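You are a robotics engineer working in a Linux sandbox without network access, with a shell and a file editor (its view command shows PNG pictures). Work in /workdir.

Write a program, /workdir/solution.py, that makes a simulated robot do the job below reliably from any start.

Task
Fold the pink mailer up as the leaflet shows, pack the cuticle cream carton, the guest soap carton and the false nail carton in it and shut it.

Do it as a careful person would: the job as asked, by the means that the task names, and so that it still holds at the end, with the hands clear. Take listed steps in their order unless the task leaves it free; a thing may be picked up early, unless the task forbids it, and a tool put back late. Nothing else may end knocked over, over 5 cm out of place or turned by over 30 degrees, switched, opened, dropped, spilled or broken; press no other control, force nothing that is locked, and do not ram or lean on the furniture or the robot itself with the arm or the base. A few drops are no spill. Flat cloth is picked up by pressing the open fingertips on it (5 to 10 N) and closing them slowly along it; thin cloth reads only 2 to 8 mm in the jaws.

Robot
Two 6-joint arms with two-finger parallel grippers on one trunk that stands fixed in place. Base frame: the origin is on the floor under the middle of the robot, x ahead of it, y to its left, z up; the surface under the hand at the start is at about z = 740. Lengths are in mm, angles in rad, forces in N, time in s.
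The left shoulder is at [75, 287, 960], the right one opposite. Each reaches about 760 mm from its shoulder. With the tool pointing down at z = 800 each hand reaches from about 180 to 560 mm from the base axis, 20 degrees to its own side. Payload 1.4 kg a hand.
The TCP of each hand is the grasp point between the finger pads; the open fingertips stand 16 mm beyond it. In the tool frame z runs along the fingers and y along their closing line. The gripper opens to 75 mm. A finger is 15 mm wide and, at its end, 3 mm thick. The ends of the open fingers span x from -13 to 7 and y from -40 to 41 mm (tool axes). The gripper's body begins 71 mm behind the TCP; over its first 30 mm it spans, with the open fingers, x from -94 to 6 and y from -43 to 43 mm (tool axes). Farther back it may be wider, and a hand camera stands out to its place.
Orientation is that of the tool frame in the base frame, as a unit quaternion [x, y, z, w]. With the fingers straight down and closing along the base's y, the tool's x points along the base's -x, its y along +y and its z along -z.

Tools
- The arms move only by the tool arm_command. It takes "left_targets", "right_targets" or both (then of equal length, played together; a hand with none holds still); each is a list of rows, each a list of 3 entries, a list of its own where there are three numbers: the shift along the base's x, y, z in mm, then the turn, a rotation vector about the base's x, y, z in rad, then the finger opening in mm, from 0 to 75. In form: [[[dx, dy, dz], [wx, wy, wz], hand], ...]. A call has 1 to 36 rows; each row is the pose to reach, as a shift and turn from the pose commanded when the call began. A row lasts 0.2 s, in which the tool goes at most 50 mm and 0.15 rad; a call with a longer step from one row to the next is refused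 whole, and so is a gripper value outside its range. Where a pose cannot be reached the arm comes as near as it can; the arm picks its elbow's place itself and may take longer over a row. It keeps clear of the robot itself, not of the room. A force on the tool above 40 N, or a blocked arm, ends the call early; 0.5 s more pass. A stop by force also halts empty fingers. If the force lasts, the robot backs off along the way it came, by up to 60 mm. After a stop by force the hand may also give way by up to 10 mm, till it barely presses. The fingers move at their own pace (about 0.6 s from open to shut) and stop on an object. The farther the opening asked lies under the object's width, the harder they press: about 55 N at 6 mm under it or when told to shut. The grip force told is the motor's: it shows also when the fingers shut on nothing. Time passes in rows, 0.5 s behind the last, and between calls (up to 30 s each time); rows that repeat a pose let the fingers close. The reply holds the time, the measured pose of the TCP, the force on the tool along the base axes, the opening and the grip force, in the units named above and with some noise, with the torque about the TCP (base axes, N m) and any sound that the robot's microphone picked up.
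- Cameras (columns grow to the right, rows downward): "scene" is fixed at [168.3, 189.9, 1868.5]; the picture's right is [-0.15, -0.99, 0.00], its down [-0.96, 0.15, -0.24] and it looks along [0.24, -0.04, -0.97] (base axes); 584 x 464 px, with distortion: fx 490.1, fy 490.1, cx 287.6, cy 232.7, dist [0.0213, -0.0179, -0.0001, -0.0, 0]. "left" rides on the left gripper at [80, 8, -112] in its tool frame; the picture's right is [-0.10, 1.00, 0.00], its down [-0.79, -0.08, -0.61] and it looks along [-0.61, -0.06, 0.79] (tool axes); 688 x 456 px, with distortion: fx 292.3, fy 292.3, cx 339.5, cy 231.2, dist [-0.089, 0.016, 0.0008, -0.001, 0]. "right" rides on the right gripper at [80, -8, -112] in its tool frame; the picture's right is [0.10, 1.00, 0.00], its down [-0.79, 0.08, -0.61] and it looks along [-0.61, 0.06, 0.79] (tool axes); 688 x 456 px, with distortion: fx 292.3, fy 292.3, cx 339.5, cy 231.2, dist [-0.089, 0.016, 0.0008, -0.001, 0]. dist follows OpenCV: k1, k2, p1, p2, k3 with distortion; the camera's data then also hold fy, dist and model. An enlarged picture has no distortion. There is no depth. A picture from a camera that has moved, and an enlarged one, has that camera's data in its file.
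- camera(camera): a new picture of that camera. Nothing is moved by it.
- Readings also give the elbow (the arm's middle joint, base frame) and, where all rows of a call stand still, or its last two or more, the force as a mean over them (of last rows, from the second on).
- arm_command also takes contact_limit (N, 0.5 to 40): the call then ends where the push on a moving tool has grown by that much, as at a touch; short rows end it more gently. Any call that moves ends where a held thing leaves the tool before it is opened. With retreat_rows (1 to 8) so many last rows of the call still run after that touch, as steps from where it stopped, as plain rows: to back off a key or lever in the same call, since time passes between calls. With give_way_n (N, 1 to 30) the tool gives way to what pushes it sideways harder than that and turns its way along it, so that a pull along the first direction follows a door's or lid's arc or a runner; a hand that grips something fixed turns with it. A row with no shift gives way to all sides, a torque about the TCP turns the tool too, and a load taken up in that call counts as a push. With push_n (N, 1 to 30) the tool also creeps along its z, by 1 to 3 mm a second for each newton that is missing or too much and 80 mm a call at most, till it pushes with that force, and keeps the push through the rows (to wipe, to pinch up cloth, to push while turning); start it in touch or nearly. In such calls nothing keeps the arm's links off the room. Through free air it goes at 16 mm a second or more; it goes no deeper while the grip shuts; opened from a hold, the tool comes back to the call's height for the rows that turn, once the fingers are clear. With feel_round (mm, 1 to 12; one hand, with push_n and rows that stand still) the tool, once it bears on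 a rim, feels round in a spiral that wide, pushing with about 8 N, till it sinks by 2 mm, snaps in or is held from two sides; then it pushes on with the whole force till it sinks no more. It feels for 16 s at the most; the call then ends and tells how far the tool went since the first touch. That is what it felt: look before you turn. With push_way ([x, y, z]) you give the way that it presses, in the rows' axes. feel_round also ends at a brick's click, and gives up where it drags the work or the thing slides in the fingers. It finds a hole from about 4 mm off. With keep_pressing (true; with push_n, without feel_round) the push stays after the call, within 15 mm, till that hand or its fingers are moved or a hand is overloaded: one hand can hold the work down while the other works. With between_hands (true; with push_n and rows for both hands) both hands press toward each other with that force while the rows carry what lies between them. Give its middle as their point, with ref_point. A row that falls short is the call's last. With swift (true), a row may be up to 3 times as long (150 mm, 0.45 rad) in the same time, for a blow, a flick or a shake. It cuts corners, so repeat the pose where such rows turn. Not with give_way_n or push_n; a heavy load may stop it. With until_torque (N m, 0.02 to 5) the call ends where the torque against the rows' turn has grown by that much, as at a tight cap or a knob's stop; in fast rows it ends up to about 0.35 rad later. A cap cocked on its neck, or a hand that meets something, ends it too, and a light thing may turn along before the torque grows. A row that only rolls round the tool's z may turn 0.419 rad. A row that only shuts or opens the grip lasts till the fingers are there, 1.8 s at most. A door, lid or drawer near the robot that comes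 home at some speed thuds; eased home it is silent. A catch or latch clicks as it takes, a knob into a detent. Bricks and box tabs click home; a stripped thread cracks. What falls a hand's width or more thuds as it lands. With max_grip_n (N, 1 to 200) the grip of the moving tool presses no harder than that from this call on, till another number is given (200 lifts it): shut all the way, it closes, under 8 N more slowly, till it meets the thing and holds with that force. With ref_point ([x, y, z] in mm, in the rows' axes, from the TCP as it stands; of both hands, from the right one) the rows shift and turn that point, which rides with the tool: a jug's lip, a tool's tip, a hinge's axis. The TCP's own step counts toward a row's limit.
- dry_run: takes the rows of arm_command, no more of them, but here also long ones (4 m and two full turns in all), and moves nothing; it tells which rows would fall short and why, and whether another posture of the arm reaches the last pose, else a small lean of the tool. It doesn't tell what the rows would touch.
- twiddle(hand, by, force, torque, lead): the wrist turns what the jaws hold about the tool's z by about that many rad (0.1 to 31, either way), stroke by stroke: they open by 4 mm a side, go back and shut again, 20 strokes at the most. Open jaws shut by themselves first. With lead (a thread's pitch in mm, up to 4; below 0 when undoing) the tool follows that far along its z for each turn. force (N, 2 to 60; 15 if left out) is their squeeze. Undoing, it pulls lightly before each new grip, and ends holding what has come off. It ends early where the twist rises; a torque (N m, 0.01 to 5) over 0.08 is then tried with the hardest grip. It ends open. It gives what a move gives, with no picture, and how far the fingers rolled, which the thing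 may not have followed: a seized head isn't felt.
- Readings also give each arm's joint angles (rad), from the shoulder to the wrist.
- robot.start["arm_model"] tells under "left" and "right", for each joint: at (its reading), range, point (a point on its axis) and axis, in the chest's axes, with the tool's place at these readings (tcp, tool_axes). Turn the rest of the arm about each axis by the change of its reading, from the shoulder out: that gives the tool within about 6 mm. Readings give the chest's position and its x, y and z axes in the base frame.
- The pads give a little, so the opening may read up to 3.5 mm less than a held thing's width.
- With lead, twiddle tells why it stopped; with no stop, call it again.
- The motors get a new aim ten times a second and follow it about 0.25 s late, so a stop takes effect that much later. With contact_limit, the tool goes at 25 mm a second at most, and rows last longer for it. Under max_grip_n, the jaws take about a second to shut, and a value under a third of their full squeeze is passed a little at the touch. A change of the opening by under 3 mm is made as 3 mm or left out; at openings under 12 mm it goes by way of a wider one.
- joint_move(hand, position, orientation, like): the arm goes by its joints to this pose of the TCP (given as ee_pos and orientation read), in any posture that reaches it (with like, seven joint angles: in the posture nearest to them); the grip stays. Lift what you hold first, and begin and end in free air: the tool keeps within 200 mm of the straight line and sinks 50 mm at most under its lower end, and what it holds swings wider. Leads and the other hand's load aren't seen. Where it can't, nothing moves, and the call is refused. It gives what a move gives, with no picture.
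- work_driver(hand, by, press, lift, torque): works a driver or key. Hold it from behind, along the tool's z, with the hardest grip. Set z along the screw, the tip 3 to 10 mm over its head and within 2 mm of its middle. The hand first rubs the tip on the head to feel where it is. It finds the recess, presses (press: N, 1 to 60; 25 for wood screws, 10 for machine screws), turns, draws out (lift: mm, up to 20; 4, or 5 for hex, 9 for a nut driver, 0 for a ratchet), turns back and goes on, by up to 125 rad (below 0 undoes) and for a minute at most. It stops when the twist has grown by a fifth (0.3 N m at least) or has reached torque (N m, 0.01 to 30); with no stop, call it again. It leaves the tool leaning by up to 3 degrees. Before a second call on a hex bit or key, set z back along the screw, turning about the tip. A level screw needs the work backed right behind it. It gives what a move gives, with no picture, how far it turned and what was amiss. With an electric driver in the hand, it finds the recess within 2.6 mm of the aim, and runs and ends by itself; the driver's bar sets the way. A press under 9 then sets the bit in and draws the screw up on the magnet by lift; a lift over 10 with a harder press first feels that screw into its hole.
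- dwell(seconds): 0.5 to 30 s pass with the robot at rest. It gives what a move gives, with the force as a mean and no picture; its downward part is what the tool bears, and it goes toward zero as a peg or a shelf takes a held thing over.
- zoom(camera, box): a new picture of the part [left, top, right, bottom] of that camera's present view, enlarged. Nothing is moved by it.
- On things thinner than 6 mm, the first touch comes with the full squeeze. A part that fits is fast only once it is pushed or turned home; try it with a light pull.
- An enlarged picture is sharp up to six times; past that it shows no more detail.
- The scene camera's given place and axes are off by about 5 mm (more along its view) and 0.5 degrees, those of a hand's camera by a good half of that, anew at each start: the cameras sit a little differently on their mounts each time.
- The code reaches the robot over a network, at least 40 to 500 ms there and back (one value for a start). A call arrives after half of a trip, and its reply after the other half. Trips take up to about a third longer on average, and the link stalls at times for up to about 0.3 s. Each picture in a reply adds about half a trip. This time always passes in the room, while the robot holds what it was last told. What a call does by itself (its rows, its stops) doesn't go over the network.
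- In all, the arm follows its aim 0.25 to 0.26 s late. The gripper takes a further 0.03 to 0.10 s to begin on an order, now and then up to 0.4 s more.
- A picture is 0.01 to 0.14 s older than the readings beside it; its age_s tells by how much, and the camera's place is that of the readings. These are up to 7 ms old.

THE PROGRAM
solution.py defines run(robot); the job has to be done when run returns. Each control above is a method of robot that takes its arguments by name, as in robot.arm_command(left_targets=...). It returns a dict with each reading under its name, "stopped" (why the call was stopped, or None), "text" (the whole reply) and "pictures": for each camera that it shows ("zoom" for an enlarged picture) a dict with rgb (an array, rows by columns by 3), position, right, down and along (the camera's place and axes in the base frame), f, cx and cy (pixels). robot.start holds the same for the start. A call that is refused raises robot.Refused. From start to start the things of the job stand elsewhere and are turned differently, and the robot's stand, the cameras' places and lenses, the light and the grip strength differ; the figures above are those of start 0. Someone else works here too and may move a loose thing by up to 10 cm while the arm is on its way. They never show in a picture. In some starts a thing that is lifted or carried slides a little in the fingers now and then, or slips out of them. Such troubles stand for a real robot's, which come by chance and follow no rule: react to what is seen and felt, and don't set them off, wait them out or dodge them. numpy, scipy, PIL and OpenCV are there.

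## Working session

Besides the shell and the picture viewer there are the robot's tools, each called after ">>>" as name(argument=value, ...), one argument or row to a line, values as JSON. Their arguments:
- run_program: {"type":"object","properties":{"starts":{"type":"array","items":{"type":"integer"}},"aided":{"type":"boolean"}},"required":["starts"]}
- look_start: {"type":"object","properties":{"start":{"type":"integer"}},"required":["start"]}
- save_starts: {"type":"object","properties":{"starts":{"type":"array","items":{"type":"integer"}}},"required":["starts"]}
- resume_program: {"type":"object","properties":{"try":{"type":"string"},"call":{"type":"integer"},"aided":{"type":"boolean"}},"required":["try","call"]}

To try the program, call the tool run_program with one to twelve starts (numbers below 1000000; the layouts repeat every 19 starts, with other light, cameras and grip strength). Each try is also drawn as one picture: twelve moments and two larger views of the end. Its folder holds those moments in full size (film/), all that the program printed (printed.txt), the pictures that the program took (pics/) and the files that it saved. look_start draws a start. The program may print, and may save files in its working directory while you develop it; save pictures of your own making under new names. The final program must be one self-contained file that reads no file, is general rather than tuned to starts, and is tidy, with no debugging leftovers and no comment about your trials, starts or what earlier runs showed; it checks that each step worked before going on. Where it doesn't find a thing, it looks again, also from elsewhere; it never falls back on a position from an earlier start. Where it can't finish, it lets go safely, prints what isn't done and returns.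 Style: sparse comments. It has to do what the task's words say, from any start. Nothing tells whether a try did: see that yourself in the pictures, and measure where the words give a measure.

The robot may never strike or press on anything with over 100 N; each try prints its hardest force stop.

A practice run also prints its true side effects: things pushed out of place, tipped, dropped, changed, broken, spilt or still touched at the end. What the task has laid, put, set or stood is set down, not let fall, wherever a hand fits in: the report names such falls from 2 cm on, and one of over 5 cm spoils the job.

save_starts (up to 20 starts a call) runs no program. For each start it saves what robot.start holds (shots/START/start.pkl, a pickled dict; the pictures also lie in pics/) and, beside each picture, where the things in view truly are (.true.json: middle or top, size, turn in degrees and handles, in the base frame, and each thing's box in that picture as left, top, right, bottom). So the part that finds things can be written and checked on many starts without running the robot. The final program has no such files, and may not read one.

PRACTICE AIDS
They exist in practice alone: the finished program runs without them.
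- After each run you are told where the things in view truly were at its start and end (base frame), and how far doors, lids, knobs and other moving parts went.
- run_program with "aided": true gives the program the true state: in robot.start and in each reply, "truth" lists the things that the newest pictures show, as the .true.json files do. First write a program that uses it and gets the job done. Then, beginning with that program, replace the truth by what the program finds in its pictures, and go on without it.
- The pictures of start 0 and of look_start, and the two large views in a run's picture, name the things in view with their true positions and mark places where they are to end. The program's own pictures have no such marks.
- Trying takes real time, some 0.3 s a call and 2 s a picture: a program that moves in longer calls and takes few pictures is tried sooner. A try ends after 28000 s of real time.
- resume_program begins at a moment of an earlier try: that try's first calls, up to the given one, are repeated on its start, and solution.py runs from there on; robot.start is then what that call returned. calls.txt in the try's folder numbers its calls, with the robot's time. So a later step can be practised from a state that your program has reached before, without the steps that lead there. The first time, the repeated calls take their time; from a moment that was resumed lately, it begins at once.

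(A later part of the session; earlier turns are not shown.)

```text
truly, at the end (base frame, mm): pink mailer middle [353.0, 134.0, 741.0], turned -99.0 degrees; cuticle cream carton middle [389.0, 131.0, 752.0], turned -99.0 degrees; pink mailer top [357.0, 133.0, 743.0], turned -99.0 degrees; guest soap carton middle [341.0, 93.0, 751.0], turned -99.0 degrees; false nail carton middle [354.0, 167.0, 751.0], turned -100.0 degrees; folded purple t-shirt middle [406.0, -512.0, 769.0], turned -89.0 degrees; folded purple t-shirt middle [412.0, -508.0, 749.0], turned -91.0 degrees; gift tray middle [389.0, -173.0, 746.0], turned 134.0 degrees; pink mailer left wall top middle [365.0, 218.0, 804.0], turned to 93.4 degrees (shut 90.0, open 0.0); pink mailer left outer wall middle [366.0, 222.0, 773.0], turned to 89.6 degrees (shut 90.0, open 0.0); pink mailer left inner wall middle [365.0, 214.0, 773.0], turned to 86.0 degrees (shut 90.0, open 0.0); pink mailer left lid wing middle [365.0, 208.0, 779.0], turned to 95.5 degrees (shut 90.0, open 0.0)
truly, parts that move: pink mailer right inner wall turns from 90 (shut) to 0 (open) degrees: -0 at the start, -0.1 to 109.4 on the way, 84.7 at the end; pink mailer right wall top turns from 90 (shut) to 0 (open) degrees: -0 at the start, -1.6 to 99.6 on the way, 94.7 at the end; pink mailer right front ear turns from 90 (shut) to 0 (open) degrees: -0 at the start, -67 to 164 on the way, 89.4 at the end; pink mailer front wall turns from 90 (shut) to 0 (open) degrees: 0 at the start, 0 to 161.5 on the way, 89.2 at the end; pink mailer right outer wall turns from 90 (shut) to 0 (open) degrees: -0 at the start, -0.2 to 90.4 on the way, 89.6 at the end; pink mailer right back ear turns from 90 (shut) to 0 (open) degrees: 0 at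 the start, -54.9 to 172 on the way, 89.5 at the end; pink mailer left front ear turns from 90 (shut) to 0 (open) degrees: -0 at the start, -67 to 167.9 on the way, 89.5 at the end; pink mailer back wall turns from 90 (shut) to 0 (open) degrees: -0 at the start, -0.9 to 157.3 on the way, 91.2 at the end
Trying again: stopped in row 9 (right hand): the force on the tool passed its limit at 43 N (the readings are from after the stop); the commanded pose is now the measured one.

start 29: the program ran to its end; ended at 1808 s after 1075 calls; force stops 5, the hardest at 56 N; side effects: none; picture: runs/096_start29/film.png
truly, at the start (base frame, mm): pink mailer middle [415.0, 318.0, 741.0], turned -101.0 degrees; cuticle cream carton middle [513.0, -167.0, 753.0], turned 19.0 degrees; pink mailer top [419.0, 317.0, 743.0], turned -101.0 degrees; guest soap carton middle [493.0, -111.0, 752.0], turned 19.0 degrees; false nail carton middle [473.0, -52.0, 752.0], turned 19.0 degrees; pink mailer right front ear middle [314.0, 228.0, 741.0], turned to -0.0 degrees (shut 90.0, open 0.0); folded purple t-shirt middle [456.0, -462.0, 769.0], turned -89.0 degrees; pink mailer front wall middle [334.0, 334.0, 741.0], turned to 0.0 degrees (shut 90.0, open 0.0); folded purple t-shirt middle [462.0, -458.0, 749.0], turned -91.0 degrees; pink mailer right outer wall middle [392.0, 200.0, 741.0], turned to -0.0 degrees (shut 90.0, open 0.0); pink mailer right wall top middle [385.0, 166.0, 741.0], turned to -0.0 degrees (shut 90.0, open 0.0); pink mailer right inner wall middle [379.0, 132.0, 741.0], turned to -0.0 degrees (shut 90.0, open 0.0); pink mailer left front ear middle [356.0, 439.0, 741.0], turned to -0.0 degrees (shut 90.0, open 0.0); pink mailer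 right back ear middle [475.0, 196.0, 741.0], turned to 0.0 degrees (shut 90.0, open 0.0); pink mailer back wall middle [497.0, 302.0, 741.0], turned to -0.0 degrees (shut 90.0, open 0.0); pink mailer left outer wall middle [438.0, 435.0, 741.0], turned to -0.0 degrees (shut 90.0, open 0.0)
truly, at the end (base frame, mm): folded purple t-shirt middle [456.0, -462.0, 769.0], turned -89.0 degrees; folded purple t-shirt middle [462.0, -458.0, 749.0], turned -91.0 degrees; pink mailer left wall top middle [360.0, 236.0, 804.0], turned to 93.0 degrees (shut 90.0, open 0.0); pink mailer left front ear middle [331.0, 232.0, 772.0], turned to 89.5 degrees (shut 90.0, open 0.0); pink mailer left outer wall middle [359.0, 240.0, 773.0], turned to 89.6 degrees (shut 90.0, open 0.0); gift tray middle [493.0, -111.0, 746.0], turned 19.0 degrees; pink mailer left inner wall middle [360.0, 233.0, 773.0], turned to 86.3 degrees (shut 90.0, open 0.0); pink mailer left lid wing middle [363.0, 227.0, 779.0], turned to 93.1 degrees (shut 90.0, open 0.0)
truly, parts that move: pink mailer right front ear turns from 90 (shut) to 0 (open) degrees: -0 at the start, -58 to 163.9 on the way, 89.4 at the end; pink mailer front wall turns from 90 (shut) to 0 (open) degrees: 0 at the start, 0 to 158.7 on the way, 89.3 at the end; pink mailer right outer wall turns from 90 (shut) to 0 (open) degrees: -0 at the start, -0.1 to 90.4 on the way, 89.6 at the end; pink mailer right wall top turns from 90 (shut) to 0 (open) degrees: -0 at the start, -3.5 to 99.5 on the way, 94.2 at the end; pink mailer right inner wall turns from 90 (shut) to 0 (open) degrees: -0 at the start, -0 to 109 on the way, 85.1 at the end; pink mailer left front ear turns from 90 (shut) to 0 (open) degrees: -0 at the start, -58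 to 168.7 on the way, 89.5 at the end; pink mailer right back ear turns from 90 (shut) to 0 (open) degrees: 0 at the start, -58.4 to 168.8 on the way, 89.5 at the end; pink mailer back wall turns from 90 (shut) to 0 (open) degrees: -0 at the start, -0.2 to 158.5 on the way, 91.1 at the end
Trying again: stopped in row 9 (right hand): the force on the tool passed its limit at 51 N (the readings are from after the stop); the commanded pose is now the measured one.
Trying again: stopped in row 9 (right hand): the force on the tool passed its limit at 43 N (the readings are from after the stop); the commanded pose is now the measured one.
Trying again: stopped in row 5 (left hand): the force on the tool passed its limit at 56 N (the readings are from after the stop); the commanded pose is now the measured one.

start 31: the program ran to its end; ended at 1669 s after 944 calls; force stops 1, the hardest at 45 N; side effects: none; picture: runs/096_start31/film.png
truly, at the start (base frame, mm): pink mailer middle [391.0, 178.0, 741.0], turned -92.0 degrees; cuticle cream carton middle [335.0, -192.0, 753.0], turned -124.0 degrees; pink mailer top [395.0, 178.0, 743.0], turned -92.0 degrees; guest soap carton middle [385.0, -225.0, 752.0], turned -124.0 degrees; false nail carton middle [437.0, -260.0, 752.0], turned -124.0 degrees; pink mailer right front ear middle [305.0, 74.0, 741.0], turned to -0.0 degrees (shut 90.0, open 0.0); gift tray middle [385.0, -225.0, 746.0], turned -124.0 degrees; pink mailer front wall middle [308.0, 182.0, 741.0], turned to 0.0 degrees (shut 90.0, open 0.0); pink mailer right outer wall middle [386.0, 58.0, 741.0], turned to -0.0 degrees (shut 90.0, open 0.0); pink mailer right wall top middle [384.0, 24.0, 741.0], turned to -0.0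 degrees (shut 90.0, open 0.0); pink mailer right inner wall middle [383.0, -10.0, 741.0], turned to -0.0 degrees (shut 90.0, open 0.0); pink mailer right back ear middle [468.0, 67.0, 741.0], turned to 0.0 degrees (shut 90.0, open 0.0); pink mailer left front ear middle [314.0, 289.0, 741.0], turned to -0.0 degrees (shut 90.0, open 0.0); pink mailer back wall middle [474.0, 175.0, 741.0], turned to -0.0 degrees (shut 90.0, open 0.0); pink mailer left outer wall middle [396.0, 298.0, 741.0], turned to -0.0 degrees (shut 90.0, open 0.0); pink mailer left wall top middle [397.0, 333.0, 741.0], turned to -0.0 degrees (shut 90.0, open 0.0)
truly, at the end (base frame, mm): pink mailer middle [350.0, 145.0, 741.0], turned -98.0 degrees; cuticle cream carton middle [378.0, 139.0, 752.0], turned -96.0 degrees; pink mailer top [354.0, 145.0, 743.0], turned -98.0 degrees; guest soap carton middle [342.0, 110.0, 751.0], turned -96.0 degrees; false nail carton middle [349.0, 183.0, 751.0], turned -97.0 degrees; folded purple t-shirt middle [456.0, -562.0, 769.0], turned -89.0 degrees; folded purple t-shirt middle [462.0, -558.0, 749.0], turned -91.0 degrees; gift tray middle [385.0, -225.0, 746.0], turned -124.0 degrees; pink mailer left wall top middle [362.0, 229.0, 804.0], turned to 93.0 degrees (shut 90.0, open 0.0); pink mailer left outer wall middle [363.0, 233.0, 773.0], turned to 89.6 degrees (shut 90.0, open 0.0); pink mailer left lid wing middle [359.0, 219.0, 790.0], turned to 95.4 degrees (shut 90.0, open 0.0); pink mailer left inner wall middle [362.0, 226.0, 773.0], turned to 86.3 degrees (shut 90.0, open 0.0)
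truly, parts that move: pink mailer right front ear turns from 90 (shut) to 0 (open) degrees: -0 at the start, -73.8 to 163.4 on the way, 89.5 at the end; pink mailer front wall turns from 90 (shut) to 0 (open) degrees: 0 at the start, 0 to 162.8 on the way, 89.7 at the end; pink mailer right outer wall turns from 90 (shut) to 0 (open) degrees: -0 at the start, -0.3 to 90.4 on the way, 89.6 at the end; pink mailer right wall top turns from 90 (shut) to 0 (open) degrees: -0 at the start, -0.3 to 99.5 on the way, 94.5 at the end; pink mailer right inner wall turns from 90 (shut) to 0 (open) degrees: -0 at the start, -0 to 110.4 on the way, 84.8 at the end; pink mailer right back ear turns from 90 (shut) to 0 (open) degrees: 0 at the start, -67 to 171.5 on the way, 89.4 at the end; pink mailer left front ear turns from 90 (shut) to 0 (open) degrees: -0 at the start, -73.8 to 168.7 on the way, 89.4 at the end; pink mailer back wall turns from 90 (shut) to 0 (open) degrees: -0 at the start, -0.5 to 161.3 on the way, 90.3 at the end
Trying again: stopped in row 9 (right hand): the force on the tool passed its limit at 45 N (the readings are from after the stop); the commanded pose is now the measured one.

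start 32: the program ran to its end; ended at 1554 s after 1039 calls; force stops 3, the hardest at 50 N; side effects: none; picture: runs/096_start32/film.png
truly, at the start (base frame, mm): pink mailer middle [387.0, 356.0, 741.0], turned -20.0 degrees; cuticle cream carton middle [310.0, -102.0, 753.0], turned -99.0 degrees; pink mailer top [389.0, 360.0, 743.0], turned -20.0 degrees; guest soap carton middle [370.0, -112.0, 752.0], turned -99.0 degrees; false nail carton middle [431.0, -122.0, 752.0], turned -99.0 degrees; folded purple t-shirt middle [456.0, -412.0, 769.0], turned -89.0 degrees; folded purple t-shirt middle [462.0, -408.0, 749.0], turned -91.0 degrees; pink mailer front wall middle [359.0, 279.0, 741.0], turned to 0.0 degrees (shut 90.0, open 0.0); pink mailer left front ear middle [258.0, 317.0, 741.0], turned to -0.0 degrees (shut 90.0, open 0.0); pink mailer right front ear middle [461.0, 243.0, 741.0], turned to -0.0 degrees (shut 90.0, open 0.0); pink mailer left outer wall middle [275.0, 397.0, 741.0], turned to -0.0 degrees (shut 90.0, open 0.0); pink mailer left wall top middle [242.0, 409.0, 741.0], turned to -0.0 degrees (shut 90.0, open 0.0); pink mailer left inner wall middle [210.0, 421.0, 741.0], turned to -0.0 degrees (shut 90.0, open 0.0); pink mailer right outer wall middle [500.0, 316.0, 741.0], turned to -0.0 degrees (shut 90.0, open 0.0); pink mailer back wall middle [416.0, 435.0, 741.0], turned to -0.0 degrees (shut 90.0, open 0.0); pink mailer left back ear middle [314.0, 470.0, 741.0], turned to 0.0 degrees (shut 90.0, open 0.0)
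truly, at the end (base frame, mm): pink mailer middle [349.0, 146.0, 741.0], turned -99.0 degrees; cuticle cream carton middle [383.0, 143.0, 752.0], turned -97.0 degrees; pink mailer top [353.0, 146.0, 743.0], turned -99.0 degrees; guest soap carton middle [336.0, 104.0, 751.0], turned -98.0 degrees; false nail carton middle [348.0, 181.0, 751.0], turned -98.0 degrees; folded purple t-shirt middle [456.0, -412.0, 769.0], turned -89.0 degrees; folded purple t-shirt middle [462.0, -408.0, 749.0], turned -91.0 degrees; gift tray middle [370.0, -112.0, 746.0], turned -99.0 degrees; pink mailer left wall top middle [362.0, 231.0, 804.0], turned to 93.4 degrees (shut 90.0, open 0.0); pink mailer left outer wall middle [362.0, 234.0, 773.0], turned to 89.6 degrees (shut 90.0, open 0.0); pink mailer left inner wall middle [361.0, 227.0, 773.0], turned to 86.0 degrees (shut 90.0, open 0.0); pink mailer left lid wing middle [362.0, 221.0, 779.0], turned to 93.4 degrees (shut 90.0, open 0.0)
truly, parts that move: pink mailer front wall turns from 90 (shut) to 0 (open) degrees: 0 at the start, 0 to 154.9 on the way, 89.2 at the end; pink mailer left front ear turns from 90 (shut) to 0 (open) degrees: -0 at the start, -42.9 to 160.8 on the way, 89.4 at the end; pink mailer right front ear turns from 90 (shut) to 0 (open) degrees: -0 at the start, -42.9 to 163.7 on the way, 89.4 at the end; pink mailer left outer wall turns from 90 (shut) to 0 (open) degrees: -0 at the start, -0.1 to 90.4 on the way, 89.6 at the end; pink mailer left wall top turns from 90 (shut) to 0 (open) degrees: -0 at the start, -0.1 to 98.6 on the way, 93.4 at the end; pink mailer left inner wall turns from 90 (shut) to 0 (open) degrees: -0 at the start, -0 to 110.3 on the way, 86 at the end; pink mailer right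 outer wall turns from 90 (shut) to 0 (open) degrees: -0 at the start, -0.1 to 90.4 on the way, 89.6 at the end; pink mailer back wall turns from 90 (shut) to 0 (open) degrees: -0 at the start, -0.2 to 156.3 on the way, 91.1 at the end
Trying again: stopped in row 3 (left hand): the force on the tool passed its limit at 41 N (the readings are from after the stop); the commanded pose is now the measured one.

start 33: the program ran to its end; ended at 153 s after 81 calls; force stops 0; side effects: none; picture: runs/096_start33/film.png
truly, at the start (base frame, mm): pink mailer middle [307.0, 283.0, 741.0], turned -99.0 degrees; cuticle cream carton middle [293.0, -170.0, 753.0], turned -46.0 degrees; pink mailer top [311.0, 282.0, 743.0], turned -99.0 degrees; guest soap carton middle [336.0, -128.0, 752.0], turned -46.0 degrees; false nail carton middle [381.0, -85.0, 752.0], turned -46.0 degrees; pink mailer front wall middle [226.0, 296.0, 741.0], turned to 0.0 degrees (shut 90.0, open 0.0); pink mailer right outer wall middle [288.0, 164.0, 741.0], turned to -0.0 degrees (shut 90.0, open 0.0); pink mailer back wall middle [390.0, 269.0, 741.0], turned to -0.0 degrees (shut 90.0, open 0.0); pink mailer right front ear middle [210.0, 190.0, 741.0], turned to -0.0 degrees (shut 90.0, open 0.0); pink mailer right back ear middle [370.0, 163.0, 741.0], turned to 0.0 degrees (shut 90.0, open 0.0); pink mailer right wall top middle [282.0, 130.0, 741.0], turned to -0.0 degrees (shut 90.0, open 0.0); pink mailer left outer wall middle [327.0, 401.0, 741.0], turned to -0.0 degrees (shut 90.0, open 0.0); pink mailer right inner wall middle [277.0, 96.0, 741.0], turned to -0.0 degrees (shut 90.0, open 0.0); pink mailer left front ear middle [245.0, 402.0, 741.0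], turned to -0.0 degrees (shut 90.0, open 0.0); pink mailer left back ear middle [405.0, 375.0, 741.0], turned to 0.0 degrees (shut 90.0, open 0.0); pink mailer lid middle [470.0, 256.0, 741.0], turned to -0.0 degrees (shut 90.0, open 0.0)
truly, at the end (base frame, mm): pink mailer middle [307.0, 283.0, 741.0], turned -99.0 degrees; cuticle cream carton middle [293.0, -170.0, 753.0], turned -46.0 degrees; pink mailer top [311.0, 282.0, 743.0], turned -99.0 degrees; guest soap carton middle [336.0, -128.0, 752.0], turned -46.0 degrees; false nail carton middle [381.0, -85.0, 752.0], turned -46.0 degrees; folded purple t-shirt middle [356.0, -462.0, 769.0], turned -89.0 degrees; folded purple t-shirt middle [362.0, -458.0, 749.0], turned -91.0 degrees; pink mailer left inner wall middle [338.0, 469.0, 741.0], turned to -0.0 degrees (shut 90.0, open 0.0); pink mailer left wall top middle [333.0, 435.0, 741.0], turned to -0.0 degrees (shut 90.0, open 0.0); pink mailer left front ear middle [245.0, 402.0, 741.0], turned to -0.0 degrees (shut 90.0, open 0.0); pink mailer left outer wall middle [327.0, 401.0, 741.0], turned to -0.0 degrees (shut 90.0, open 0.0); gift tray middle [336.0, -128.0, 746.0], turned -46.0 degrees; pink mailer left back ear middle [405.0, 375.0, 741.0], turned to 0.0 degrees (shut 90.0, open 0.0); pink mailer front wall middle [226.0, 296.0, 741.0], turned to 0.0 degrees (shut 90.0, open 0.0); pink mailer left lid wing middle [486.0, 355.0, 741.0], turned to 0.0 degrees (shut 90.0, open 0.0); pink mailer back wall middle [390.0, 269.0, 741.0], turned to -0.0 degrees (shut 90.0, open 0.0)
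truly, parts that move: pink mailer front wall turns from 90 (shut) to 0 (open) degrees: 0 at the start, 0 to 0 on the way, 0 at the end; pink mailer right outer wall turns from 90 (shut) to 0 (open) degrees: -0 at the start, -0 to -0 on the way, -0 at the end; pink mailer back wall turns from 90 (shut) to 0 (open) degrees: -0 at the start, -0 to -0 on the way, -0 at the end; pink mailer right front ear turns from 90 (shut) to 0 (open) degrees: -0 at the start, -0 to -0 on the way, -0 at the end; pink mailer right back ear turns from 90 (shut) to 0 (open) degrees: 0 at the start, 0 to 0 on the way, 0 at the end; pink mailer right wall top turns from 90 (shut) to 0 (open) degrees: -0 at the start, -0 to -0 on the way, -0 at the end; pink mailer left outer wall turns from 90 (shut) to 0 (open) degrees: -0 at the start, -0 to -0 on the way, -0 at the end; pink mailer right inner wall turns from 90 (shut) to 0 (open) degrees: -0 at the start, -0 to -0 on the way, -0 at the end
Trying again: the cuticle cream carton cannot be found.
Trying again: the cuticle cream carton cannot be found.
Trying again: the cuticle cream carton cannot be found.
Trying again: the cuticle cream carton cannot be found.
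Trying again: the cuticle cream carton cannot be found.
Trying again: the cuticle cream carton cannot be found.
Stopped: measure has failed six times. Not done: measuring the mailer; standing up the back wall; standing up the front wall; folding the left side; folding the right side; packing the cuticle cream carton; packing the guest soap carton; packing the false nail carton; folding the wings and shutting the lid.

start 34: the program ran to its end; ended at 1393 s after 894 calls; force stops 1, the hardest at 43 N; side effects: none; picture: runs/096_start34/film.png
truly, at the start (base frame, mm): pink mailer middle [390.0, 280.0, 741.0], turned -74.0 degrees; cuticle cream carton middle [486.0, -141.0, 753.0], turned 90.0 degrees; pink mailer top [394.0, 281.0, 743.0], turned -74.0 degrees; guest soap carton middle [426.0, -141.0, 752.0], turned 90.0 degrees; false nail carton middle [364.0, -140.0, 752.0], turned 90.0 degrees; pink mailer front wall middle [311.0, 257.0, 741.0], turned to 0.0 degrees (shut 90.0, open 0.0); pink mailer right front ear middle [341.0, 154.0, 741.0], turned to -0.0 degrees (shut 90.0, open 0.0); gift tray middle [426.0, -141.0, 746.0], turned 90.0 degrees; pink mailer left front ear middle [283.0, 361.0, 741.0], turned to -0.0 degrees (shut 90.0, open 0.0); pink mailer right outer wall middle [423.0, 164.0, 741.0], turned to -0.0 degrees (shut 90.0, open 0.0); pink mailer left outer wall middle [358.0, 395.0, 741.0], turned to -0.0 degrees (shut 90.0, open 0.0); pink mailer right wall top middle [432.0, 131.0, 741.0], turned to -0.0 degrees (shut 90.0, open 0.0); pink mailer back wall middle [470.0, 302.0, 741.0], turned to -0.0 degrees (shut 90.0, open 0.0); pink mailer left wall top middle [348.0, 429.0, 741.0], turned to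 -0.0 degrees (shut 90.0, open 0.0); pink mailer right back ear middle [498.0, 198.0, 741.0], turned to 0.0 degrees (shut 90.0, open 0.0); pink mailer right inner wall middle [441.0, 98.0, 741.0], turned to -0.0 degrees (shut 90.0, open 0.0)
truly, at the end (base frame, mm): pink mailer middle [355.0, 136.0, 741.0], turned -98.0 degrees; cuticle cream carton middle [392.0, 134.0, 752.0], turned 82.0 degrees; pink mailer top [359.0, 135.0, 743.0], turned -98.0 degrees; guest soap carton middle [345.0, 92.0, 751.0], turned 82.0 degrees; false nail carton middle [356.0, 166.0, 751.0], turned 83.0 degrees; folded purple t-shirt middle [456.0, -462.0, 769.0], turned -89.0 degrees; folded purple t-shirt middle [462.0, -458.0, 749.0], turned -91.0 degrees; gift tray middle [426.0, -140.0, 746.0], turned 90.0 degrees; pink mailer left wall top middle [366.0, 220.0, 804.0], turned to 93.6 degrees (shut 90.0, open 0.0); pink mailer left outer wall middle [367.0, 223.0, 773.0], turned to 89.6 degrees (shut 90.0, open 0.0); pink mailer left inner wall middle [366.0, 216.0, 773.0], turned to 85.7 degrees (shut 90.0, open 0.0); pink mailer left lid wing middle [366.0, 210.0, 779.0], turned to 93.3 degrees (shut 90.0, open 0.0)
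truly, parts that move: pink mailer front wall turns from 90 (shut) to 0 (open) degrees: 0 at the start, 0 to 158.3 on the way, 89.2 at the end; pink mailer right front ear turns from 90 (shut) to 0 (open) degrees: -0 at the start, -54.8 to 163.9 on the way, 89.4 at the end; pink mailer left front ear turns from 90 (shut) to 0 (open) degrees: -0 at the start, -54.8 to 168.2 on the way, 89.4 at the end; pink mailer right outer wall turns from 90 (shut) to 0 (open) degrees: -0 at the start, -0.1 to 90.4 on the way, 89.6 at the end; pink mailer left outer wall turns from 90 (shut) to 0 (open) degrees: -0 at the start, -0 to 90.4 on the way, 89.6 at the end; pink mailer right wall top turns from 90 (shut) to 0 (open) degrees: -0 at the start, -0.3 to 99.6 on the way, 94.7 at the end; pink mailer back wall turns from 90 (shut) to 0 (open) degrees: -0 at the start, -0 to 157.8 on the way, 91.2 at the end; pink mailer left wall top turns from 90 (shut) to 0 (open) degrees: -0 at the start, -1.6 to 98.5 on the way, 93.6 at the end
Trying again: stopped in row 9 (right hand): the force on the tool passed its limit at 43 N (the readings are from after the stop); the commanded pose is now the measured one.

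start 36: the program ran to its end; ended at 1893 s after 1098 calls; force stops 2, the hardest at 46 N; side effects: none; picture: runs/096_start36/film.png
truly, at the start (base frame, mm): pink mailer middle [337.0, 390.0, 741.0], turned 131.0 degrees; cuticle cream carton middle [304.0, -43.0, 753.0], turned -104.0 degrees; pink mailer top [334.0, 387.0, 743.0], turned 131.0 degrees; guest soap carton middle [362.0, -58.0, 752.0], turned -104.0 degrees; false nail carton middle [422.0, -73.0, 752.0], turned -104.0 degrees; folded purple t-shirt middle [406.0, -412.0, 769.0], turned -89.0 degrees; folded purple t-shirt middle [412.0, -408.0, 749.0], turned -91.0 degrees; pink mailer left back ear middle [345.0, 255.0, 741.0], turned to 0.0 degrees (shut 90.0, open 0.0); pink mailer left lid wing middle [277.0, 207.0, 741.0], turned to 0.0 degrees (shut 90.0, open 0.0); pink mailer back wall middle [273.0, 336.0, 741.0], turned to -0.0 degrees (shut 90.0, open 0.0); pink mailer lid middle [212.0, 283.0, 741.0], turned to -0.0 degrees (shut 90.0, open 0.0); pink mailer left outer wall middle [415.0, 298.0, 741.0], turned to -0.0 degrees (shut 90.0, open 0.0); pink mailer tuck flap middle [153.0, 232.0, 741.0], turned to -0.0 degrees (shut 90.0, open 0.0); pink mailer left wall top middle [437.0, 272.0, 741.0], turned to -0.0 degrees (shut 90.0, open 0.0); pink mailer right lid wing middle [147.0, 359.0, 741.0], turned to 0.0 degrees (shut 90.0, open 0.0); pink mailer right back ear middle [205.0, 418.0, 741.0], turned to 0.0 degrees (shut 90.0, open 0.0)
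truly, at the end (base frame, mm): pink mailer middle [348.0, 151.0, 741.0], turned -99.0 degrees; cuticle cream carton middle [383.0, 148.0, 752.0], turned -99.0 degrees; pink mailer top [352.0, 150.0, 743.0], turned -99.0 degrees; guest soap carton middle [338.0, 111.0, 751.0], turned -100.0 degrees; false nail carton middle [348.0, 181.0, 751.0], turned -100.0 degrees; folded purple t-shirt middle [406.0, -412.0, 769.0], turned -89.0 degrees; folded purple t-shirt middle [412.0, -408.0, 749.0], turned -91.0 degrees; pink mailer left wall top middle [362.0, 235.0, 804.0], turned to 93.4 degrees (shut 90.0, open 0.0); gift tray middle [362.0, -58.0, 746.0], turned -105.0 degrees; pink mailer left outer wall middle [363.0, 238.0, 773.0], turned to 89.6 degrees (shut 90.0, open 0.0); pink mailer left inner wall middle [362.0, 231.0, 773.0], turned to 85.9 degrees (shut 90.0, open 0.0); pink mailer left lid wing middle [362.0, 225.0, 779.0], turned to 94.6 degrees (shut 90.0, open 0.0)
truly, parts that move: pink mailer left back ear turns from 90 (shut) to 0 (open) degrees: 0 at the start, -54.3 to 159 on the way, 89.5 at the end; pink mailer left lid wing turns from 90 (shut) to 0 (open) degrees: 0 at the start, 0 to 172 on the way, 94.6 at the end; pink mailer back wall turns from 90 (shut) to 0 (open) degrees: -0 at the start, -0.1 to 157.2 on the way, 91.2 at the end; pink mailer lid turns from 90 (shut) to 0 (open) degrees: -0 at the start, -33.6 to 91.5 on the way, 91.3 at the end; pink mailer left outer wall turns from 90 (shut) to 0 (open) degrees: -0 at the start, -0.1 to 90.4 on the way, 89.6 at the end; pink mailer tuck flap turns from 90 (shut) to 0 (open) degrees: -0 at the start, -0 to 124 on the way, 88.3 at the end; pink mailer left wall top turns from 90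 (shut) to 0 (open) degrees: -0 at the start, -0.7 to 99.2 on the way, 93.4 at the end; pink mailer right lid wing turns from 90 (shut) to 0 (open) degrees: 0 at the start, 0 to 172 on the way, 89.5 at the end
Trying again: stopped in row 9 (right hand): the force on the tool passed its limit at 46 N (the readings are from after the stop); the commanded pose is now the measured one.
Trying again: stopped in row 9 (right hand): the force on the tool passed its limit at 43 N (the readings are from after the stop); the commanded pose is now the measured one.

start 37: the program ran to its end; ended at 838 s after 487 calls; force stops 0; side effects: gift goods was pushed out of place; staff tee was pushed out of place; picture: runs/096_start37/film.png
truly, at the start (base frame, mm): pink mailer middle [365.0, 193.0, 741.0], turned -61.0 degrees; cuticle cream carton middle [364.0, -79.0, 753.0], turned 92.0 degrees; pink mailer top [368.0, 195.0, 743.0], turned -61.0 degrees; guest soap carton middle [304.0, -81.0, 752.0], turned 92.0 degrees; false nail carton middle [242.0, -83.0, 752.0], turned 92.0 degrees; gift tray middle [304.0, -81.0, 746.0], turned 92.0 degrees; pink mailer front wall middle [292.0, 154.0, 741.0], turned to 0.0 degrees (shut 90.0, open 0.0); pink mailer right front ear middle [344.0, 60.0, 741.0], turned to -0.0 degrees (shut 90.0, open 0.0); pink mailer left front ear middle [241.0, 249.0, 741.0], turned to -0.0 degrees (shut 90.0, open 0.0); pink mailer left outer wall middle [307.0, 299.0, 741.0], turned to -0.0 degrees (shut 90.0, open 0.0); pink mailer right outer wall middle [422.0, 88.0, 741.0], turned to -0.0 degrees (shut 90.0, open 0.0); pink mailer back wall middle [438.0, 233.0, 741.0], turned to -0.0 degrees (shut 90.0,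 open 0.0); pink mailer left wall top middle [291.0, 329.0, 741.0], turned to -0.0 degrees (shut 90.0, open 0.0); pink mailer right wall top middle [438.0, 57.0, 741.0], turned to -0.0 degrees (shut 90.0, open 0.0); pink mailer right inner wall middle [455.0, 27.0, 741.0], turned to -0.0 degrees (shut 90.0, open 0.0); pink mailer left back ear middle [385.0, 327.0, 741.0], turned to 0.0 degrees (shut 90.0, open 0.0)
truly, at the end (base frame, mm): pink mailer middle [560.0, 0.0, 741.0], turned -91.0 degrees; cuticle cream carton middle [375.0, -193.0, 753.0], turned 65.0 degrees; pink mailer top [564.0, 0.0, 743.0], turned -91.0 degrees; guest soap carton middle [320.0, -168.0, 752.0], turned 65.0 degrees; false nail carton middle [264.0, -142.0, 752.0], turned 65.0 degrees; folded purple t-shirt middle [405.0, -429.0, 769.0], turned -86.0 degrees; folded purple t-shirt middle [409.0, -422.0, 749.0], turned -89.0 degrees; gift tray middle [320.0, -169.0, 746.0], turned 65.0 degrees; pink mailer right inner wall middle [557.0, -189.0, 742.0], turned to 0.1 degrees (shut 90.0, open 0.0); pink mailer right front ear middle [495.0, -105.0, 771.0], turned to -23.3 degrees (shut 90.0, open 0.0); pink mailer right wall top middle [557.0, -155.0, 742.0], turned to -0.1 degrees (shut 90.0, open 0.0)
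truly, parts that move: pink mailer front wall turns from 90 (shut) to 0 (open) degrees: 0 at the start, 0 to 154.5 on the way, 84.7 at the end; pink mailer right front ear turns from 90 (shut) to 0 (open) degrees: -0 at the start, -40.2 to -0 on the way, -23.3 at the end; pink mailer left front ear turns from 90 (shut) to 0 (open) degrees: -0 at the start, -40.2 to -0 on the way, -25.9 at the end; pink mailer left outer wall turns from 90 (shut) to 0 (open) degrees: -0 at the start, -0 to 3.9 on the way, 3.9 at the end; pink mailer right outer wall turns from 90 (shut) to 0 (open) degrees: -0 at the start, -0.1 to 1 on the way, 0.2 at the end; pink mailer back wall turns from 90 (shut) to 0 (open) degrees: -0 at the start, -0.1 to 157.2 on the way, 85.7 at the end; pink mailer left wall top turns from 90 (shut) to 0 (open) degrees: -0 at the start, -0 to 0.9 on the way, 0.9 at the end; pink mailer right wall top turns from 90 (shut) to 0 (open) degrees: -0 at the start, -0.3 to -0 on the way, -0.1 at the end
Trying again: the mailer cannot be made out.
Trying again: the left hand cannot reach [557.   8. 823.].
Trying again: the left hand cannot reach [559.   9. 823.].
Trying again: the left hand cannot reach [559.   9. 823.].
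Trying again: the left hand cannot reach [559.   9. 823.].
Trying again: the left hand cannot reach [559.   8. 823.].
Trying again: the left hand cannot reach [559.   9. 823.].
Trying again: the left hand cannot reach [559.   9. 823.].
Stopped: tuck ear has failed six times. Not done: folding the left side; folding the right side; packing the cuticle cream carton; packing the guest soap carton; packing the false nail carton; folding the wings and shutting the lid.
```

```bash
cd /workdir
W=150 python3 dev/sum.py 096 | grep -v "held thing\|PRINT Trying again: \(stopped\|left hand out\)" | awk '{k=$0; sub(/\[[0-9]+\]/,"",k); if(k!=p) print; p=k}' | cut -c1-230
```

```text
096_start1 t=2046 shut lid=91 flap=88 wingL=94 wingR=89 innerL=86 innerR=85 g(32,1,12) o(-17,-39,11) p(-3,32,19)t13 peel_frontx2 right_backx2 lock_side_1x2 peel_side_-1x2 raise_side_-1x2 lock_side_-1x2 pack_0x2 fold_wing_-1x2 REJ 
     [405] settle<approach left hand out of reach: row 1 (row 1: joint 4 at its end (1 is at the shoulder); short by 4.0 mm and 0.017 rad)
     [518] take_up<roll_side stopped in row 9 (right hand): the force on the tool passed its limit 
     [788] seat_side<lock_side stopped in row 2 (left hand): the force on the tool passed its limit a
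     [789] take_up<seat_side left hand out of reach: row 6 (row 6: the arm would meet the robot's body; short by 5.0 mm and 0.017 rad)
     [856] PRINT Trying again: the mailer cannot be made out.
096_start8 t=1419 right_back lid=-9 flap=65 wingL=2 wingR=0 innerL=-0 innerR=0 peel_frontx6 tuck_ear_1_backx2 tuck_ear_1_frontx2 right_backx7 REJ 23 clicks 0
     [158] peel<peel_front stopped in row 6 (left hand): the force on the tool passed its limit a
     [404] overbend<force_front stopped in row 2 (left hand): the force on the tool passed its limit a
     [436] settle<approach left hand out of reach: row 1 (row 1: joint 4 at its end (1 is at the shoulder); short by 6.0 mm and 0.017 rad)
     [526] go<approach left hand out of reach: row 7 (row 7: the arm would meet the robot's body; short by 4.0 mm and 0.052 rad)
     [527] back_out<clear left hand out of reach: row 1 (row 1: the arm would meet the robot's body; short by 8.0 mm and 0.07 rad)
     [621] PRINT Trying again: the mailer cannot be made out.
     [822] PRINT Stopped: right back has failed six times. Not done: folding the left side; folding the right side; packing the cuticle cream carton; packi
096_start19 t=1483 shut lid=91 flap=88 wingL=96 wingR=89 innerL=86 innerR=85 g(36,3,12) o(-5,-42,11) p(-4,33,11) right_backx1 lock_side_1x2 REJ 0 clicks 2
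     [388] take_up<roll_side stopped in row 9 (right hand): the force on the tool passed its limit 
     [802] go<survey left hand out of reach: row 25 (row 25: the arm would meet the other arm; short by 5.0 mm and 0.122 rad)
096_start29 t=1808 shut lid=92 flap=88 wingL=93 wingR=91 innerL=86 innerR=85 g(35,1,12) o(-4,-47,11) p(-7,31,11) right_backx1 lock_side_1x3 raise_side_-1x2 shutx4 REJ 0 clicks 2
     [405] take_up<roll_side stopped in row 9 (right hand): the force on the tool passed its limit 
     [457] seat_side<lock_side stopped in row 1 (right hand): the force on the tool passed its limit 
     [458] take_up<seat_side stopped in row 9 (right hand): the force on the tool passed its limit 
     [1061] pinch<carry stopped in row 5 (left hand): the force on the tool passed its limit a
     [1062] back_out<clear stopped in row 3 (left hand): the force on the tool passed its limit a
096_start31 t=1668 shut lid=80 flap=98 wingL=95 wingR=89 innerL=86 innerR=85 g(29,-2,12) o(-3,-36,11) p(-6,37,11) peel_frontx2 right_backx1 lock_side_1x2 REJ 4 clicks 2
     [445] take_up<roll_side stopped in row 9 (right hand): the force on the tool passed its limit 
096_start32 t=1554 shut lid=91 flap=88 wingL=93 wingR=89 innerL=86 innerR=85 g(34,2,12) o(-6,-44,11) p(-6,34,11) right_frontx1 right_backx1 tuck_ear_-1_frontx2 peel_side_-1x2 raise_side_-1x2 REJ 0 clicks 2
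     [562] seat_side<lock_side stopped in row 7 (left hand): the force on the tool passed its limit a
     [563] take_up<seat_side stopped in row 9 (right hand): the force on the tool passed its limit 
     [594] carry<steady stopped in row 3 (left hand): the force on the tool passed its limit a
096_start33 t=152 measure lid=-0 wingL=0 wingR=0 innerL=-0 innerR=-0 measurex7 REJ 0 clicks 0
     [12] PRINT Trying again: the cuticle cream carton cannot be found.
     [80] PRINT Stopped: measure has failed six times. Not done: measuring the mailer; standing up the back wall; standing up the front wall; folding the l
096_start34 t=1393 shut lid=91 flap=88 wingL=93 wingR=89 innerL=86 innerR=85 g(37,3,12) o(-4,-45,11) p(-3,30,11) right_backx1 lock_side_1x2 REJ 0 clicks 2
     [425] take_up<roll_side stopped in row 9 (right hand): the force on the tool passed its limit 
096_start36 t=1893 shut lid=91 flap=88 wingL=95 wingR=90 innerL=86 innerR=85 g(35,3,12) o(-4,-41,11) p(-5,30,11) peel_frontx2 right_backx1 lock_side_1x3 raise_side_-1x2 REJ 0 clicks 2
     [363] go<survey left hand out of reach: row 3 (row 3: joint 4 at its end (1 is at the shoulder); short by 8.0 mm and 0.0 rad)
     [575] take_up<roll_side stopped in row 9 (right hand): the force on the tool passed its limit 
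     [1046] go<survey left hand out of reach: row 27 (row 27: the arm would meet the other arm; short by 3.0 mm and 0.07 rad)
096_start37 t=838 tuck_ear_1_front lid=-0 flap=4 wingL=4 wingR=-0 innerL=1 innerR=0 peel_frontx2 tuck_ear_1_backx3 tuck_ear_1_frontx7 REJ 16 clicks 0
     [395] PRINT Trying again: the mailer cannot be made out.
     [415] PRINT Trying again: the left hand cannot reach [557. 8. 823.].
     [425] PRINT Trying again: the left hand cannot reach [559. 9. 823.].
     [455] PRINT Trying again: the left hand cannot reach [559. 8. 823.].
     [465] PRINT Trying again: the left hand cannot reach [559. 9. 823.].
     [485] PRINT Stopped: tuck ear has failed six times. Not done: folding the left side; folding the right side; packing the cuticle cream carton; packing
```

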